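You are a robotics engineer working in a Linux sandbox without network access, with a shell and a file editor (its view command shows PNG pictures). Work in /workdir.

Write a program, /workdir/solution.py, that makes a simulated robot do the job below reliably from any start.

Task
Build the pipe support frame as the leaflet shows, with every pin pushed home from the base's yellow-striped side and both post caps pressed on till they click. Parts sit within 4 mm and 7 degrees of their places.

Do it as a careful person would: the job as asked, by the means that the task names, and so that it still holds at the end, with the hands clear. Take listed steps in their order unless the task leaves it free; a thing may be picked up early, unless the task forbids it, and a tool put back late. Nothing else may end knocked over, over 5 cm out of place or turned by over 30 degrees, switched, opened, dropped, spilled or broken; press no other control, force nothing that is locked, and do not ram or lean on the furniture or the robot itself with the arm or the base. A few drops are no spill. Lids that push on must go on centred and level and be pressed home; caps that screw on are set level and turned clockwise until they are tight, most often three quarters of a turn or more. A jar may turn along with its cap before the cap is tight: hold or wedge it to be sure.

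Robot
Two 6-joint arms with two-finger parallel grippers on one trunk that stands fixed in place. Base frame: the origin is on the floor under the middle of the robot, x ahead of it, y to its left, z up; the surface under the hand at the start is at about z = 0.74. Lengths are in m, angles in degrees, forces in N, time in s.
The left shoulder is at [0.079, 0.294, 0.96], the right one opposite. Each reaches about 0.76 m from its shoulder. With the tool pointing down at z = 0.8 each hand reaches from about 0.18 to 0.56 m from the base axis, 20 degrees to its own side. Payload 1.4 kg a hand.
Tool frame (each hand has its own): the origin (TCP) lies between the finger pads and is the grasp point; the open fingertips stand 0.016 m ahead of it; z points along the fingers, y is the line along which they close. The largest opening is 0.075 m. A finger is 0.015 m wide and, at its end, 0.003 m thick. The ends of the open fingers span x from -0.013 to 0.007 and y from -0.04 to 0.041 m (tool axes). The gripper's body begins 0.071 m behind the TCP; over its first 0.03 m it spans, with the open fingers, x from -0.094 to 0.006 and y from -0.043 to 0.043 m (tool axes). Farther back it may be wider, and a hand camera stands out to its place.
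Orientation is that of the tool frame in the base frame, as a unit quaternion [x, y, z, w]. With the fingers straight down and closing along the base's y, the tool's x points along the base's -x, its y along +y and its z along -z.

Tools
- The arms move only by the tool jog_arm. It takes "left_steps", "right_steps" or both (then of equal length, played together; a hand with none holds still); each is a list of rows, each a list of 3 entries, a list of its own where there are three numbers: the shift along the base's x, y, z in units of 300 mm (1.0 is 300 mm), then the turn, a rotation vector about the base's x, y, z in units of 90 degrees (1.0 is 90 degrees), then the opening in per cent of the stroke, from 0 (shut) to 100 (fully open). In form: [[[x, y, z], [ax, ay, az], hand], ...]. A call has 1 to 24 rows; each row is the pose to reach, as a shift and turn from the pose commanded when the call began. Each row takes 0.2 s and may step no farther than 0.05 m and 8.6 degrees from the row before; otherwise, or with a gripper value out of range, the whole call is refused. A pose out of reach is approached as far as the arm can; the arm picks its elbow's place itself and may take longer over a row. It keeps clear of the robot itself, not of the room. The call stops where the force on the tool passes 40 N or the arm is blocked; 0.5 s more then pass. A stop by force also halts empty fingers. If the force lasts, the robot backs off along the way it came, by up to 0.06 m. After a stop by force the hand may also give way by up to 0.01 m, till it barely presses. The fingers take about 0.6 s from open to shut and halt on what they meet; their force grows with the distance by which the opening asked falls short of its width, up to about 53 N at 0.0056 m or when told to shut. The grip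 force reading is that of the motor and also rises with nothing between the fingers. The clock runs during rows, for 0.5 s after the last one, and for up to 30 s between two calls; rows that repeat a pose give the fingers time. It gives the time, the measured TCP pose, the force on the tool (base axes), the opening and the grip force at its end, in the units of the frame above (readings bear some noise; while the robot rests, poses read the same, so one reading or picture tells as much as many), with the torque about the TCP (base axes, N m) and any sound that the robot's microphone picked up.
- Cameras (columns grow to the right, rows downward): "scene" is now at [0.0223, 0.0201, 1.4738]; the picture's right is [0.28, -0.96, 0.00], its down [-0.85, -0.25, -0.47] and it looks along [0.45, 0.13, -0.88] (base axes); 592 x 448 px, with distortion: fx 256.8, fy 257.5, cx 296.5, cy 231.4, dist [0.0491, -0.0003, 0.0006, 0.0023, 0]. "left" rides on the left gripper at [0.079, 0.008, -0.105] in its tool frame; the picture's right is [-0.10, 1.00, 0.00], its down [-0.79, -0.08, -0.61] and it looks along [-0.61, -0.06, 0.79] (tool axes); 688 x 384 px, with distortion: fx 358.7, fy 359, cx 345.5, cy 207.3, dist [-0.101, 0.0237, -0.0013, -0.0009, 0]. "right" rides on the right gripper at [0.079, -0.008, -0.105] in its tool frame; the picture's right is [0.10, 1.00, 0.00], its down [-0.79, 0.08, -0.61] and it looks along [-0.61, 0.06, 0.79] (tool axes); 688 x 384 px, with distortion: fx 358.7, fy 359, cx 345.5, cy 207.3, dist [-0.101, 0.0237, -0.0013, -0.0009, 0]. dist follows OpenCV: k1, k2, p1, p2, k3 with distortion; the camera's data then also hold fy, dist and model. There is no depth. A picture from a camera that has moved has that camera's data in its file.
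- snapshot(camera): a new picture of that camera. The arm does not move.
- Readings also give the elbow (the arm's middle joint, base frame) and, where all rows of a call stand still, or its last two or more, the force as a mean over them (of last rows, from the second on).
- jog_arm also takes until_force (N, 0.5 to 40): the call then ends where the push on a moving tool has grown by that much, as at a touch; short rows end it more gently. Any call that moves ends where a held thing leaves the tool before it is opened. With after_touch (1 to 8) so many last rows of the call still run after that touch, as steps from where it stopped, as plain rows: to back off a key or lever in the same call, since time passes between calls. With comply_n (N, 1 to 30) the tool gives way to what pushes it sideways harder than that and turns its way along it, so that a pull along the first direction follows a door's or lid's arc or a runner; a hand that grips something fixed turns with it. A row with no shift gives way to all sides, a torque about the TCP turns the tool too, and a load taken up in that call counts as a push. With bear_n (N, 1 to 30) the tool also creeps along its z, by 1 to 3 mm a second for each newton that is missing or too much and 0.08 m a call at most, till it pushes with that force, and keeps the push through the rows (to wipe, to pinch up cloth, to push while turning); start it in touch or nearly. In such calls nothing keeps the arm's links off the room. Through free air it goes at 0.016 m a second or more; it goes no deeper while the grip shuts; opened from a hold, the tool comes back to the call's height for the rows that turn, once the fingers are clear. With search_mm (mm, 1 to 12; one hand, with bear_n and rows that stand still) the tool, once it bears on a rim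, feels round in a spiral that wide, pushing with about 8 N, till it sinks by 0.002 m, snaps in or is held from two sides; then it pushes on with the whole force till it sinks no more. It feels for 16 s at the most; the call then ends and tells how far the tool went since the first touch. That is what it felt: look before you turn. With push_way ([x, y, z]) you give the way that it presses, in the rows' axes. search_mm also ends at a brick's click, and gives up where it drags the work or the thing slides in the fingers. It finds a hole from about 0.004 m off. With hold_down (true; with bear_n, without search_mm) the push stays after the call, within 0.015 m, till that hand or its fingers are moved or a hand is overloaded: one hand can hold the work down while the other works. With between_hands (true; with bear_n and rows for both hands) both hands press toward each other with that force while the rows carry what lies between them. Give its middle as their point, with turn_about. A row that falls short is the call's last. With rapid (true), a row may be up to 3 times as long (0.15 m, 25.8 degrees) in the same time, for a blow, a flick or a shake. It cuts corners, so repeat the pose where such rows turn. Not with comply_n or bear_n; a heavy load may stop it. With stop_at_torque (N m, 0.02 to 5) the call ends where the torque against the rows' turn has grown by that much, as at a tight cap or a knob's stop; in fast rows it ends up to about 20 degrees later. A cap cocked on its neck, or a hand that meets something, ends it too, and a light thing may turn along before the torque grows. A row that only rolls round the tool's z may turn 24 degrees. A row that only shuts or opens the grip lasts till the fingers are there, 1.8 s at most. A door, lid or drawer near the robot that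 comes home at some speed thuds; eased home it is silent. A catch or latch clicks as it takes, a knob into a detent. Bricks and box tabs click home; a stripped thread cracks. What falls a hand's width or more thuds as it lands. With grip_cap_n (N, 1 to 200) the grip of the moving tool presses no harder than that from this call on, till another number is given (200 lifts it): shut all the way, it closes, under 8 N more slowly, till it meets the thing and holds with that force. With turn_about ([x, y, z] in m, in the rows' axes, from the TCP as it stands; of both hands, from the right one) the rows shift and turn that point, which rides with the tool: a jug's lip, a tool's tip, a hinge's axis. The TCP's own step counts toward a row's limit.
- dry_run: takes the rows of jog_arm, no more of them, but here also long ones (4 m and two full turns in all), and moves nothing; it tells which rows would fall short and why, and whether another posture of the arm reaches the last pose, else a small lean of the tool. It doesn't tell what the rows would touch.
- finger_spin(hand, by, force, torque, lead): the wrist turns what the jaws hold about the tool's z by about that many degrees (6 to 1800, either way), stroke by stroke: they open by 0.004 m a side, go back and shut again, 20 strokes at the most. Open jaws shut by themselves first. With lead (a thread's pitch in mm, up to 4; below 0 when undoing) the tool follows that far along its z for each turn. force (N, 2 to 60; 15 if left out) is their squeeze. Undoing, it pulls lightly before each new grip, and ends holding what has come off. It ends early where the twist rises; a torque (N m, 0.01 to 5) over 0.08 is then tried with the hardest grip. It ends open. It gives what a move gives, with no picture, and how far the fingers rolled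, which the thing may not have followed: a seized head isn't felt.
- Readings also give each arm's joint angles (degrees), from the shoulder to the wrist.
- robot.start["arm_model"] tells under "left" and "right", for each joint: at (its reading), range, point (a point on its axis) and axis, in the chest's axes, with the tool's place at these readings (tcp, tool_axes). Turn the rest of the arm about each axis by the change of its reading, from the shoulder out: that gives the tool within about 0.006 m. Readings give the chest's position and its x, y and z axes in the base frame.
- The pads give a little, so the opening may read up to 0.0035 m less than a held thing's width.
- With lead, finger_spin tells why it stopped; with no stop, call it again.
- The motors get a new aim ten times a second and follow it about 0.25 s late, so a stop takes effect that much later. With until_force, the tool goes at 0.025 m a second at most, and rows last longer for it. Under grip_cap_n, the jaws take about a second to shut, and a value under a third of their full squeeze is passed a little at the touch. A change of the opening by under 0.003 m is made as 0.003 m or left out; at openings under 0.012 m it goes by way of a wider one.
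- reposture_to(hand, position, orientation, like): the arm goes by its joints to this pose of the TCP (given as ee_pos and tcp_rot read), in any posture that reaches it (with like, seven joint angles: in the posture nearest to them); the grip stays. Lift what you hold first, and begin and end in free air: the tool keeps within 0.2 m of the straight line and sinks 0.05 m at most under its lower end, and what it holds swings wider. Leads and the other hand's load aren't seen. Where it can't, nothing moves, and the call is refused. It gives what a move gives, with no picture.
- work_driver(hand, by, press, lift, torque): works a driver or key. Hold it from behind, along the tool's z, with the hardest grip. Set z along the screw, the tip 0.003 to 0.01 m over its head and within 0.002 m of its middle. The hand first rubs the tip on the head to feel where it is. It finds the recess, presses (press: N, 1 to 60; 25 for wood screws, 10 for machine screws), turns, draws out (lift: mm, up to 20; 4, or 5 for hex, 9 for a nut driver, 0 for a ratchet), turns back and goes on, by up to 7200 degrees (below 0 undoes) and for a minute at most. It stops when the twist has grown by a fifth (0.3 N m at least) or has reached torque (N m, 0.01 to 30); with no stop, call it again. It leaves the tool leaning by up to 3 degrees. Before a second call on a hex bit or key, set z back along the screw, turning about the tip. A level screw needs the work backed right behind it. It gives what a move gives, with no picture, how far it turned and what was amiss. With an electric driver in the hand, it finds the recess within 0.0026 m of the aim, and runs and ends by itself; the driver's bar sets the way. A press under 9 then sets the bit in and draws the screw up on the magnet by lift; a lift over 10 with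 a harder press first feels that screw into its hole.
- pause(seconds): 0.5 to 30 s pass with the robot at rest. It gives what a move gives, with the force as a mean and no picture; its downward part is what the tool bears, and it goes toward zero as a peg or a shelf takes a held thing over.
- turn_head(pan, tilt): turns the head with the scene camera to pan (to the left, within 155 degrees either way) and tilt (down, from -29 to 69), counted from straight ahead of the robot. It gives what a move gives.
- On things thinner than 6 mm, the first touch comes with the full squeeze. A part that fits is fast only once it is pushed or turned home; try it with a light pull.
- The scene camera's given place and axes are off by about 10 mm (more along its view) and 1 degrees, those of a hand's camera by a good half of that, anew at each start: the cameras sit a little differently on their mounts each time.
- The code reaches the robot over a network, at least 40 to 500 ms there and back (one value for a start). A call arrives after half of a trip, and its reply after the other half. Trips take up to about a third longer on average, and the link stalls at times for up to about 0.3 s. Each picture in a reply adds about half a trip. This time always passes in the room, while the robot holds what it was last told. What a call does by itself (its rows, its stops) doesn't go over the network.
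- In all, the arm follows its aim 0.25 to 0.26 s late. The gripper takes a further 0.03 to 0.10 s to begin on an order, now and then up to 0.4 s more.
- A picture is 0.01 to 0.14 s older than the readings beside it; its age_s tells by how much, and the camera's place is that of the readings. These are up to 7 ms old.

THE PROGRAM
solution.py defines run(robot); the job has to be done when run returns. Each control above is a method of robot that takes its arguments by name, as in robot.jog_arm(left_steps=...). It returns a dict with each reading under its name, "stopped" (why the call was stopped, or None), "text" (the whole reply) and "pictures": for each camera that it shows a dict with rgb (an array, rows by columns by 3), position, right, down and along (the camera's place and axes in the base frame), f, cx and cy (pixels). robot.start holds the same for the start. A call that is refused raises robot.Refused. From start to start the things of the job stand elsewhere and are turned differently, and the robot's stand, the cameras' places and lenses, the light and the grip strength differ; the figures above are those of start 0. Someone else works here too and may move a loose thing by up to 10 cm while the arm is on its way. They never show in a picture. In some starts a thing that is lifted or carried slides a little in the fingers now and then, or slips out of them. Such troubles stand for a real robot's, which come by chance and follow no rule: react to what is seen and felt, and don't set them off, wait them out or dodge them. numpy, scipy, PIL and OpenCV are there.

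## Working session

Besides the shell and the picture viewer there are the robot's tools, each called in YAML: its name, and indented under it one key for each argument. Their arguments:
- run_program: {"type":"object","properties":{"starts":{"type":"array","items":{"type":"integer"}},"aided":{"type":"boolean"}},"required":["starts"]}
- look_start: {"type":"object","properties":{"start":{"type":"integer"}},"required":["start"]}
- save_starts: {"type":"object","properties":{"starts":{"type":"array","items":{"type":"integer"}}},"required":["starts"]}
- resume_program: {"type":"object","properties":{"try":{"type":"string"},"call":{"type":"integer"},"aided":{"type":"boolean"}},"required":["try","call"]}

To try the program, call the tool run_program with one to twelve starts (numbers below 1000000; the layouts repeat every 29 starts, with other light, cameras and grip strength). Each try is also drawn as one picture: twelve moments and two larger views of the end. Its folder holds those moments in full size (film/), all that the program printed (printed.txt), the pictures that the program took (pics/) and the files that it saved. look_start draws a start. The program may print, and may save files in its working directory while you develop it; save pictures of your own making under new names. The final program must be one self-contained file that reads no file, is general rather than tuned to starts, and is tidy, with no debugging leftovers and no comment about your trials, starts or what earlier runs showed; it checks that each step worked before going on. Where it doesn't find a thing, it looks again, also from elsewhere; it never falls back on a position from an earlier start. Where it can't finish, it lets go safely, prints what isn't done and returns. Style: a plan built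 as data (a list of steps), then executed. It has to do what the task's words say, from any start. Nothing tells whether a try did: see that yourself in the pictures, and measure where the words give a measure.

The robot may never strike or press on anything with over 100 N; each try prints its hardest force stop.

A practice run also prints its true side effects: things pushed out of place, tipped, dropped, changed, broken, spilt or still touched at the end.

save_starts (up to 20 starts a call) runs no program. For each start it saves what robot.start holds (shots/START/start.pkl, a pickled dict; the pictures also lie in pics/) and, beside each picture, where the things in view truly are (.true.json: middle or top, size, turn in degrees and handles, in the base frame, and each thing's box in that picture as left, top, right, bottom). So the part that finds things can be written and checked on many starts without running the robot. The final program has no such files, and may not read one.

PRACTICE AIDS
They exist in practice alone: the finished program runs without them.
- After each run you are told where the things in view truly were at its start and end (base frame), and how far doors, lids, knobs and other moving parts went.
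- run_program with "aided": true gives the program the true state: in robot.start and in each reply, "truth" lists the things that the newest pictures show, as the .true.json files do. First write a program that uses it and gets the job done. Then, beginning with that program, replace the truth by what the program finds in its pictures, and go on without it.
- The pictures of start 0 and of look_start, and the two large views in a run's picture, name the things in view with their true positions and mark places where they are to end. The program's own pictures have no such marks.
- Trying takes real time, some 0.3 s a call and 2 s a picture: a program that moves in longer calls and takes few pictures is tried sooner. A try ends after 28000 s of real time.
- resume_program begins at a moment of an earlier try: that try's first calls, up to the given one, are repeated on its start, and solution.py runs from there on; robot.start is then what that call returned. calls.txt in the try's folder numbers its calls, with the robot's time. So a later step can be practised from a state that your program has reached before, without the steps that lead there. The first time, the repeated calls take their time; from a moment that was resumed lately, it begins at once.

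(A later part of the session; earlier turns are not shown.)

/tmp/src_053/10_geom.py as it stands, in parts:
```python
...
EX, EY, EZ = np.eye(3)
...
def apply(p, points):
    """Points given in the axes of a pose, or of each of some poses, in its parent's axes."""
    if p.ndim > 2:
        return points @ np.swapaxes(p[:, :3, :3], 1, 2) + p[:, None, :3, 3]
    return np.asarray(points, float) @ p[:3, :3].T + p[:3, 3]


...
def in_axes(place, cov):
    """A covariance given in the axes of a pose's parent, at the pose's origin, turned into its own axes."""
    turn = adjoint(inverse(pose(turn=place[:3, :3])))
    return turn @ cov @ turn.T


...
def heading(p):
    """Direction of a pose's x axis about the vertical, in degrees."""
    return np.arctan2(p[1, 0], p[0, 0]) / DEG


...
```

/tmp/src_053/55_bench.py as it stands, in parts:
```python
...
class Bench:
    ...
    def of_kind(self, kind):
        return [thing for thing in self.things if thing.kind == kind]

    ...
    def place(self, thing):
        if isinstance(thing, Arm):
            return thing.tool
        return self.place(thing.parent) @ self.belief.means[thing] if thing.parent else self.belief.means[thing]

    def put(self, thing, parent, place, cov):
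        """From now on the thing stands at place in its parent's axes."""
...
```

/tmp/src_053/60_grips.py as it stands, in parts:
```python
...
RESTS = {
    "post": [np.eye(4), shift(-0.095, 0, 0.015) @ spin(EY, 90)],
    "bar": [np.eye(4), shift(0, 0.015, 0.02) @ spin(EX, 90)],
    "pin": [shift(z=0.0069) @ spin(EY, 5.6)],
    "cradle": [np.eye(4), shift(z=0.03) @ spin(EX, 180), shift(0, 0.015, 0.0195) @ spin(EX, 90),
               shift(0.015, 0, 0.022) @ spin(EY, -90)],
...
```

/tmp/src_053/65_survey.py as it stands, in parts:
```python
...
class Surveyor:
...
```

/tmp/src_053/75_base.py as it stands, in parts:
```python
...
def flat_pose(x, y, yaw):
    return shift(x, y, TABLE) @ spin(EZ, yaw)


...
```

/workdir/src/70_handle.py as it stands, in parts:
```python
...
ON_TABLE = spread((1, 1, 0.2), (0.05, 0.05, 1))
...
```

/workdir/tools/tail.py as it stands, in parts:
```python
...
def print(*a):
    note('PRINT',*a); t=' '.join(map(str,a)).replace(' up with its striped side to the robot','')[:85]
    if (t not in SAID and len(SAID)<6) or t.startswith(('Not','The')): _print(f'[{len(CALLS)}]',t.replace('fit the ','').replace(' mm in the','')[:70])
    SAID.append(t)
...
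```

```bash
cd /workdir && tools/n 055_start438 120 175 all | head -60; sed -n 120,138p runs/055_start438/calls.txt | cut -c1-260
```

```text
[120]   probe -> short -0.9 side [-0.4 -1.2  0. ]
[124]    fit 124 right cradle  n172 sup 0.89 sur 1.2 fr 2.3 [1.6 1.5 0.5 0.  0.  0. ]
[124]    fit 124 right cradle  n172 sup 0.89 sur 1.2 fr 2.3 [1.6 1.5 0.5 0.  0.  0. ]
[124] take right cradle cost 3.5 hold 55 [ 0.  0. 27.] lean 20 twin 0 cant 0 way 0
[124] travel right [0.577, -0.434, 0.819]
[126]    fit 126 right cradle  n184 sup 0.86 sur 3.5 fr 1.5 [ 2.5 -1.1 -0.7 -0.  -0.1 -0. ]
[126]    fit 126 right cradle  n184 sup 0.86 sur 3.5 fr 1.5 [ 2.5 -1.1 -0.7 -0.  -0.1 -0. ]
[129]    fit 129 right cradle  n184 sup 0.85 sur 4.5 fr 0.6 [-0.2  1.7 -0.1 -0.  -0.1  0.2]
[136] PRINT fit the cradle on the lower crossbar: something keeps the fingers off a cradle
[137] travel right [0.16, -0.5, 1.0]
[140] peer_at cap [0.549, -0.339, 0.74]
[141] travel right [0.438, -0.305, 0.925]
[143]    fit 143 right pin  n36 sup 0.69 sur 0.3 fr 4.1 FEW [ 0.1 -1.4  0.1 -0.   0.  -0.9]
[143]    fit 143 right base  n39 sup 0.79 sur 0.3 fr 3.5 FEW [ 1.   1.2 -0.2 -0.1 -0.  -0.4]
[143]    fit 143 right bar  n125 sup 0.90 sur 0.6 fr 4.4 [ 1.3  0.9 -0.2 -0.1  0.1 -0. ]
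[143]    fit 143 right post  n201 sup 0.72 sur 3.7 fr 0.6 [-0.1 -0.3  0.9  0.2 -0.   0.3]
[143]    fit 143 right holder  n149 sup 0.60 sur 0.9 fr 0.0 [-0.3 -0.4 -0.2 -0.1  0.1 -0.1]
[143]   search 143 cradle old FOUND c1 [0.592, -0.424, 0.74] y120 t0 n160 sup 0.82 sur 3 col 1.00 sh 0.94 ok | [0.588, -0.416, 0.74] y135 t0 n154 sup 0.82 sur 4 col 1.00 
[143]   search 143 cap old FOUND c1 [0.548, -0.34, 0.74] y60 t0 n146 sup 0.81 sur 1 col 0.55 sh 1.00 ok | [0.836, -0.344, 0.77] y0 t90 n118 sup 0.60 sur 5 col 0.89 sh 0.8
[143] mount ======== cradle on the lower crossbar
[143] take right cradle cost 3.5 hold 55 [ 0.  0. 27.] lean 20 twin 1 cant 0 way 0
[143] travel right [0.577, -0.435, 0.819]
[145]    fit 145 right cradle  n184 sup 0.85 sur 3.3 fr 1.5 [-2.7  0.8 -0.3  0.1  0.1 -0.2]
[145]    fit 145 right cradle  n184 sup 0.85 sur 3.3 fr 1.5 [-2.7  0.8 -0.3  0.1  0.1 -0.2]
[148]    fit 148 right cradle  n184 sup 0.84 sur 10.2 fr 0.6 [ 0.5 -2.5  0.8 -0.1  0.1  0.1]
[151]   pinch right 43.0
[154]    fit 154 right cradle held n152 sup 0.89 sur 0.9 fr 0.8 [ 0.2  0.6  0.4 -0.  -0.4  0.1]
[154]    fit 154 right cradle held n152 sup 0.89 sur 0.9 fr 0.8 [ 0.2  0.6  0.4 -0.  -0.4  0.1]
[154] travel right [0.447, -0.109, 0.895]
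[158]    fit 158 right base  n42 sup 0.71 sur 3.3 fr 0.8 [-1.3 -0.6  0.8 -0.1  0.1 -0.1]
[158]    fit 158 right bar  n301 sup 0.84 sur 2.2 fr 0.0 [-0.2  0.1 -0.8  0.1 -0.  -0. ]
[158]    fit 158 right cradle held n150 sup 0.75 sur 0.8 fr 0.0 [-0.   0.2 -0.1 -0.3 -0.  -0.1]
[158]    fit 158 right cradle held n150 sup 0.75 sur 0.8 fr 0.0 [-0.   0.2 -0.1 -0.3 -0.  -0.1]
[160]    fit 160 right base  n45 sup 0.70 sur 1.9 fr 0.0 [-0.4 -0.2  0.4 -0.   0.   0.1]
[160]    fit 160 right bar  n310 sup 0.83 sur 1.4 fr 0.0 [-0.3 -0.1 -0.2  0.  -0.   0.1]
[160]    fit 160 right cradle held n150 sup 0.74 sur 0.2 fr 0.0 [-0.   0.2 -0.1  0.  -0.  -0.1]
[160]    fit 160 right cradle held n150 sup 0.74 sur 0.2 fr 0.0 [-0.   0.2 -0.1  0.  -0.  -0.1]
[160]   doubts_at_mouth -> [0.31]
[174]   probe -> short -1.2 side [ 0.2 -0.6  0. ]
120 313.8 s jog_arm
121 315.6 s jog_arm
122 317.3 s jog_arm
123 318.7 s jog_arm
124 319.7 s jog_arm
125 320.6 s jog_arm
126 322.4 s jog_arm
127 324.0 s jog_arm
128 326.0 s jog_arm
129 326.4 s snapshot
130 329.3 s jog_arm
131 331.3 s jog_arm
132 331.5 s snapshot
133 333.1 s jog_arm
134 334.3 s jog_arm
135 335.2 s jog_arm
136 336.2 s jog_arm
137 337.2 s jog_arm
138 338.1 s jog_arm
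```

```bash
cd /workdir && cat src/50_arm.py
```

```text
# ---------------------------------------------------------------- an arm

class Setback(Exception):
    """A step didn't go as planned; it may be tried again."""


WOBBLE = spread(0.6, 0.1)
MARGIN = 0.025
LEEWAY = 2.5 * MM
HELD_UP = 8
TRUNK = Obstacles([(np.eye(4), ROOM[:3]), (np.eye(4), SHOULDERS)])


class Arm:
    """One arm. Its poses are true ones: the belief holds the flaws by which its readings differ.

    The joints trail their command, so they are commanded past the posture that is wanted, by `trim`.
    """

    def __init__(self, bench, name, side):
        self.bench, self.belief, self.name, self.side = bench, bench.belief, name, side
        rest = rest_frames(side)
        self.links = np.array([rest[0], *(inverse(rest[:-1]) @ rest[1:])])
        into = inverse(rest) @ shift(y=0.3 * side)
        self.limbs = [(joint, apply(into[joint], beads(a, b, 0.7 * radius) * MM), radius * MM)
                      for joint, a, b, radius in LIMBS]
        self.upper_arm = Obstacles([(into[1], UPPER_ARM)])
        self.reading = self.joints = self.command = self.width = self.load = self.retreat = None
        self.trim, self.trail = np.zeros(6), np.zeros((0, 6))
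        self.opening = STROKE
        self.parking = shift(0.16, 0.5 * side, 1.0) @ tool_turn(60 * side, 10)
        self.belief.set((self, 0), np.eye(4), spread(14, (1, 1, 0.6)))
        for joint, offset in enumerate((0.7, 0.7, 3.5, 3, 3), start=1):
            self.belief.set((self, joint), np.eye(4), spread(0.6, (0.1, 0.1, offset)))
        self.belief.set((self, "wobble"), np.eye(4), WOBBLE)
        self.belief.set((self, "camera"), MOUNTS[name], spread((3.5, 3.5, 7), 0.6))

    def take_in(self, reply):
        self.reading = pose(reply[self.name + "_ee_pos"], Rotation.from_quat(reply[self.name + "_tcp_rot"]).as_matrix())
        self.width = reply[self.name + "_width"] / MM
        before, self.joints = self.joints, joints_for(self.side, self.reading[None])[0]
        if before is not None:
            self.belief.fade((self, "wobble"), np.exp(-np.linalg.norm(self.joints - before) / 15), WOBBLE)

    def guess(self):
        """The tool's pose."""
        guess = self.belief.fixed(np.eye(4))
        for joint, angle in enumerate(self.joints - REST):
            guess = guess @ self.links[joint] @ self.belief[self, joint] @ spin(EZ, angle)
        return guess @ self.belief[self, "wobble"] @ self.links[6]

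    def camera(self):
        return self.guess() @ self.belief[self, "camera"]

    def frames(self, joints):
        means = self.belief.means
        flawed = [self.links[joint] @ means[self, joint] for joint in range(6)]
        return chain(flawed + [means[self, "wobble"] @ self.links[6]], joints)

    @property
    def tool(self):
        return self.frames(self.joints)[0, 6]

    def readings(self, joints):
        return chain(self.links, joints)[:, 6]

    def solve(self, tools):
        """The joint readings at which the tool truly takes these poses."""
        shape, tools = tools.shape[:-2], tools.reshape(-1, 4, 4)
        joints = joints_for(self.side, tools)
        for _ in range(5):
            joints = joints_for(self.side, self.readings(joints) @ inverse(self.frames(joints)[:, 6]) @ tools)
        return joints.reshape(*shape, 6)

    def clouds(self, frames, opening, laden):
        """The arm, its hand and its load for some of its frames, as Obstacles.room takes them."""
        clouds = [(frames[:, joint], points, radius) for joint, points, radius in self.limbs]
        clouds.append((frames[:, 6], hand_skin(max(self.width, self.opening) if opening is None else opening), 0))
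        if self.load and laden:
            clouds.append((frames[:, 6] @ self.belief.means[self.load], self.load.shape.skin, 0))
        return clouds

    def room(self, obstacles, joints, opening=None, laden=True):
        """The free room round the arm at these postures. Its controller keeps the hand off the robot as it is read."""
        true, as_read = self.frames(joints), chain(self.links, joints)
        return np.min([obstacles.room(self.clouds(true, opening, laden)), self.room_from_robot(true, opening, laden),
                       3 * (self.room_from_robot(as_read, opening, False) - 4 * MM)], axis=0)

    def room_from_robot(self, frames, opening, laden):
        hand, back = self.clouds(frames, opening, laden)[4:], inverse(frames[:, 1])
        return np.minimum(TRUNK.room(hand), self.upper_arm.room([(back @ frame, *balls) for frame, *balls in hand]))

    def bodies(self, joints=None):
        """The arm and its hand as boxes, as Obstacles takes them."""
        frames = self.frames(self.joints if joints is None else joints)[0]
        bodies = [(frames[6], hand_shape(round(self.width)).bulk)]
        for joint, points, radius in self.limbs:
            along = points[-1] - points[0]
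            turn = Rotation.align_vectors([along], [EZ])[0].as_matrix()
            bulk = [(-radius, radius), (-radius, radius), (-radius, np.linalg.norm(along) + radius)]
            bodies.append((frames[joint] @ pose(points[0], turn), np.array([bulk])))
        return bodies

    def swept(self, tools):
        """The boxes that the arm and its hand take up at some tool poses."""
        return [body for joints in self.solve(tools) for body in self.bodies(joints)]

    def rate(self, sweeps, obstacles, opening=None, least=LEEWAY, ample=10 * MM, laden=False):
        """What each of some runs of tool poses costs in nearness to obstacles and joint limits; inf if it can't be.

        Moves that are planned ahead, with some room at the least, also keep farther from the joints' limits.
        """
        joints = joints_for(self.side, sweeps.reshape(-1, 4, 4)).reshape(*sweeps.shape[:2], 6)
        likely = joint_slack(joints).min(axis=1) > -12
        if likely.any():
            joints[likely] = self.solve(sweeps[likely])
        slack, elbow = joint_slack(joints).min(axis=1), joints[..., 2].min(axis=1)
        cost, reached = np.full(len(sweeps), np.inf), (slack > 3) & (elbow > STRETCHED) if least > 0 else slack > 1
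        if reached.any():
            room = self.room(obstacles, joints[reached].reshape(-1, 6), opening, laden)
            room = room.reshape(reached.sum(), -1).min(axis=1)
            tight = np.clip((ample - room) / (ample - least), 0, None)
            strain = np.clip([1.5 - slack / 8, 1 + (STRETCHED - elbow) / 10], 0, None)[:, reached]
            cost[reached] = np.where(room > least, 3 * tight ** 2 + (strain ** 2).sum(axis=0), np.inf)
        return cost

    def rows(self, postures):
        """jog_arm's rows that lead through these postures."""
        start, readings = self.readings(self.command)[0], self.readings(postures + self.trim)
        turns = Rotation.from_matrix(readings[:, :3, :3] @ start[:3, :3].T).as_rotvec() / (90 * DEG)
        moves = (readings[:, :3, 3] - start[:3, 3]) / 0.3
        return [[move.tolist(), turn.tolist(), 100 * self.opening / STROKE] for move, turn in zip(moves, turns)]

    @property
    def wanted(self):
        return self.command - self.trim

    def take_up_lag(self, free):
        """Trims the command by the joints' lag. In free air, lag beyond friction's is put down to the controller."""
        lag = self.command - self.joints
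        self.trim = np.clip(lag, -FREE_LAG, FREE_LAG)
        if free:
            self.trim = np.where(np.abs(lag) > FREE_LAG, 0.3 * self.trim, lag)
            self.command = self.joints + self.trim

    def swing(self, goal, touching=False, rows=1):
        """Straight in joint angles to a posture."""
        for count in itertools.count(rows):
            postures = np.linspace(self.wanted, goal, count + 1)
            path = self.readings(postures)
            short = all(distance < 0.03 and angle < 6.5 for distance, angle in map(gap, path, path[1:]))
            if short and np.abs(postures[1] - postures[0]).max() < 7:
                return self.bench.jog({self: postures[1:]}, touching)

    def glide(self, goal, pace=10, touching=False):
        """In a straight line to a pose, at pace mm a row."""
        postures = self.solve(line_between(self.frames(self.wanted)[0, 6], goal, pace, 4))
        if joint_slack(postures[-1]) < min(0.5, joint_slack(self.joints)):
            raise Setback(f"the {self.name} hand can't reach")
        return self.bench.jog({self: postures}, touching)

    def torques(self, posture, point, force):
        axes = self.frames(posture)[0, :6]
        return np.cross(axes[:, :3, 2], point - axes[:, :3, 3]) @ force

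    def push(self, reply, way):
        """The force (N) with which the hand pushes along `way`, as a reply reads."""
        return -np.dot(reply[self.name + "_wrist_force"], way)

    def lean(self, tool, point, force):
        """Bears on what the hand touches at point with a force (N), so that the joints' give leaves the tool's pose."""
        posture = self.solve(tool)
        return self.swing(posture + self.torques(posture, point, force) / STIFFNESS, touching=True, rows=3)

    def settle(self, goal, within=0.6):
        """Glides to a pose again and again till the joints' friction lets the tool rest within so many mm."""
        for _ in range(6):
            distance, angle = gap(self.tool, goal)
            if distance < within * MM and angle < 0.7 * within:
                break
            self.glide(goal, 4)

    def short_of(self, goal, way, points):
        """How far the hindmost of some points (tool axes) lies short of its place with the tool at goal."""
        return ((apply(goal, points) - apply(self.tool, points)) @ way).max()

    def run_up(self, goal, way, short):
        """Comes along `way` in small steps till it is so much short of goal, and again till it is dead on line."""
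        for _ in range(3):
            for back in (7, 4.5, 2, 0):
                mark = pose(-way * (short + back * MM)) @ goal
                self.glide(mark, 4)
            if np.linalg.norm(np.cross((mark - self.tool)[:3, 3], way)) < 0.6 * MM:
                break

    def probe(self, goal, way, marks, points):
        """Goes along `way` through marks (m short of goal) till something holds it up; gives how far short it stays."""
        levers = self.torques(self.joints, self.tool[:3, 3], way)
        lag = np.clip(HELD_UP * (levers ** 2 / STIFFNESS).sum() * DEG, 2 * MM, 4 * MM)
        for mark in marks:
            push = self.push(self.glide(pose(-way * mark) @ goal, 4, touching=True), way)
            short = self.short_of(goal, way, points)
            if short - mark > lag or push > 2 * HELD_UP and short - mark > MM:
                self.glide(pose(-way * (short - lag / 3)) @ goal, 4, touching=True)
                break
        return short

    def back_out(self):
        """Goes straight back to where the hand was last free."""
        goal, self.retreat = self.retreat, None
        self.glide(goal, 6, touching=True)

    def route(self, goal, more):
        """The postures at the corners of a way to a pose that keeps clear of everything known, and of more boxes."""
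        ends = np.array([self.joints, self.solve(goal)])
        if joint_slack(ends[1]) < 1:
            raise Setback(f"the {self.name} hand can't reach")
        obstacles = self.bench.obstacles(self, more=more)
        rooms = self.room(obstacles, ends)
        if rooms[1] < -3 * MM:
            raise Setback(f"the {self.name} hand has no room")
        tools = np.array([self.tool, goal])
        raised = [shift(z=up) @ tool @ shift(z=-back) @ spin(EY, -pitch) for tool in tools
                  for up in (0, 0.04, 0.1, 0.16) for back in (0, 0.05, 0.1) for pitch in (0, 25)]
        trails = [way_out(end, partial(self.room, obstacles), self.bench.rng) for end in ends]
        hints = np.vstack([self.solve(np.array(raised)), self.solve(self.parking)[None], *trails, self.trail[-30:]])
        for margin in self.bench.caution * MARGIN * np.array([1, 0.6, 0.35, 0.2, 0.2, 0.15]):
            def spare(joints):
                away = np.linalg.norm((joints[:, None] - ends) * LEVERS, axis=2)
                needed = np.minimum(rooms - 0.3 * np.abs(rooms) - 0.5 * MM + 4 * margin * away, margin).min(axis=1)
                return self.room(obstacles, joints) - needed

            route = find_route(*ends, hints, spare, self.bench.rng)
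            if route is not None:
                self.trail = np.vstack([self.trail, ends[0], route])
                return route
        raise Setback(f"the {self.name} hand finds no free way")

    def travel(self, goal, more=()):
        """Goes to a pose, and plans its way anew if it strays from it."""
        for _ in range(3):
            for corner in self.route(goal, more):
                self.swing(corner)
                self.take_up_lag(free=True)
                if gap(self.tool, self.frames(corner)[0, 6])[0] > 0.018:
                    break
            else:
                return
        raise Setback(f"the {self.name} hand stops short")

    @property
    def parked(self):
        return gap(self.tool, self.parking)[0] < 0.03

    def park(self):
        """Takes the hand out of the other's way and out of the scene camera's view of the table."""
        if not self.parked:
            self.travel(self.parking)

    def withdraw(self):
        """Backs the hand straight off whatever lies between or before its fingers."""
        sweeps = np.vstack([ways_out(self.tool[None], length)[0, :, 1:] for length in (0.06, 0.04, 0.02)])
        cost = self.rate(sweeps, self.bench.obstacles(self), least=-4 * MM, ample=20 * MM, laden=True)
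        if np.isfinite(cost.min()):
            self.glide(sweeps[(cost + np.repeat((0, 1.5, 3), 3)).argmin(), -1])

    def set_grip(self, opening, touching=False):
        self.opening = min(opening, STROKE)
        self.swing(self.wanted, touching, rows=4)

    def reopen(self, opening):
        """Sets the empty fingers to another opening, after backing off from whatever they would meet on the way."""
        if abs(opening - self.opening) > 3:
            obstacles, widths = self.bench.obstacles(self), np.linspace(self.width, opening, 8)
            for _ in range(2):
                if min(self.room(obstacles, self.joints, width)[0] for width in widths) < 4 * MM:
                    self.withdraw()
            self.set_grip(opening)


def ways_out(tools, length):
    """For each tool pose, three straight runs away from it: backwards, upwards and between the two."""
    back = -tools[:, None, :3, 2]
    ways = unit(back + np.array([0, 1, 100])[:, None] * EZ)
    return shifts(ways[:, :, None] * np.array([0, 0.25, 0.55, 1])[:, None] * length) @ tools[:, None, None]
```

```bash
cd /workdir && cat > /tmp/x.py <<'EOF'
RES=('054_start438',568,12)
_lr=Surveyor.look_round; _done=[]
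def _look(self):
    _lr(self)
    if not _done:
        _done.append(1)
        bar=min(self.bench.of_kind('bar'),key=lambda t:self.bench.place(t)[1,3])
        p=self.bench.place(bar); m=apply(p,0.015*EZ); q=flat_pose(*m[:2],heading(p))@RESTS['bar'][1]
        self.bench.put(bar,None,q,in_axes(q,9*ON_TABLE)); print('flipped',m)
Surveyor.look_round=_look
EOF
tools/dv tools/res.py /tmp/x.py
```

```text
(no output)
```

resume_program:
  try: "054_start438"
  call: 568

```text
start 438: the program ran to its end; ended at 1153 s after 125 calls; force stops 0; side effects: none; picture: runs/056_start438/film.png
truly, at the start (base frame, m): frame base middle [0.396, -0.061, 0.768], turned -177.0 degrees; frame post middle [0.406, 0.112, 0.835], turned -54.0 degrees; frame pin middle [0.338, 0.282, 0.763], turned -90.0 degrees; frame pin middle [0.338, 0.23, 0.763], turned -90.0 degrees; frame pin middle [0.338, 0.178, 0.763], turned -90.0 degrees; frame crossbar middle [0.213, 0.237, 0.755], turned -104.0 degrees; pipe cradle middle [0.56, 0.385, 0.755], turned 43.0 degrees; frame post middle [0.497, -0.392, 0.835], turned -138.0 degrees; frame pin middle [0.338, -0.318, 0.763], turned -90.0 degrees; frame pin middle [0.338, -0.37, 0.763], turned -90.0 degrees; frame pin middle [0.338, -0.422, 0.763], turned -90.0 degrees; frame crossbar middle [0.212, -0.317, 0.755], turned -90.0 degrees; pipe cradle middle [0.632, -0.382, 0.755], turned 155.0 degrees; post cap middle [0.599, 0.209, 0.751], turned 120.0 degrees; post cap middle [0.514, -0.163, 0.751], turned 118.0 degrees; leaflet middle [0.674, -0.085, 0.873], turned -95.0 degrees
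truly, at the end (base frame, m): frame base middle [0.455, -0.104, 0.768], turned -82.0 degrees; frame post middle [0.441, -0.005, 0.847], turned -172.0 degrees; frame pin middle [0.338, 0.282, 0.763], turned -90.0 degrees; frame pin middle [0.429, -0.006, 0.782], turned -92.0 degrees; frame pin middle [0.434, -0.006, 0.816], turned -82.0 degrees; frame crossbar middle [0.213, 0.237, 0.755], turned -104.0 degrees; pipe cradle middle [0.56, 0.385, 0.755], turned 43.0 degrees; frame post middle [0.468, -0.203, 0.847], turned -82.0 degrees; frame pin middle [0.338, -0.318, 0.763], turned -90.0 degrees; frame pin middle [0.461, -0.203, 0.816], turned -85.0 degrees; frame pin middle [0.456, -0.204, 0.782], turned -74.0 degrees; frame crossbar middle [0.454, -0.104, 0.836], turned -82.0 degrees; pipe cradle middle [0.632, -0.382, 0.755], turned 155.0 degrees; post cap middle [0.599, 0.209, 0.751], turned 120.0 degrees; post cap middle [0.553, -0.335, 0.751], turned 135.0 degrees; lock bolt middle [0.262, 0.494, 0.772], turned -90.0 degrees
[11] flipped [ 0.21 -0.41  0.76]
[15] lower crossbar: a bar stands upright after all
[125] The frame is built.
cpu 26 calls 125
```

```bash
cd /workdir && rm -rf /tmp/src_056 && cp -r src /tmp/src_056 && tools/dv && du -sh runs
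```

```text
18G	runs
```

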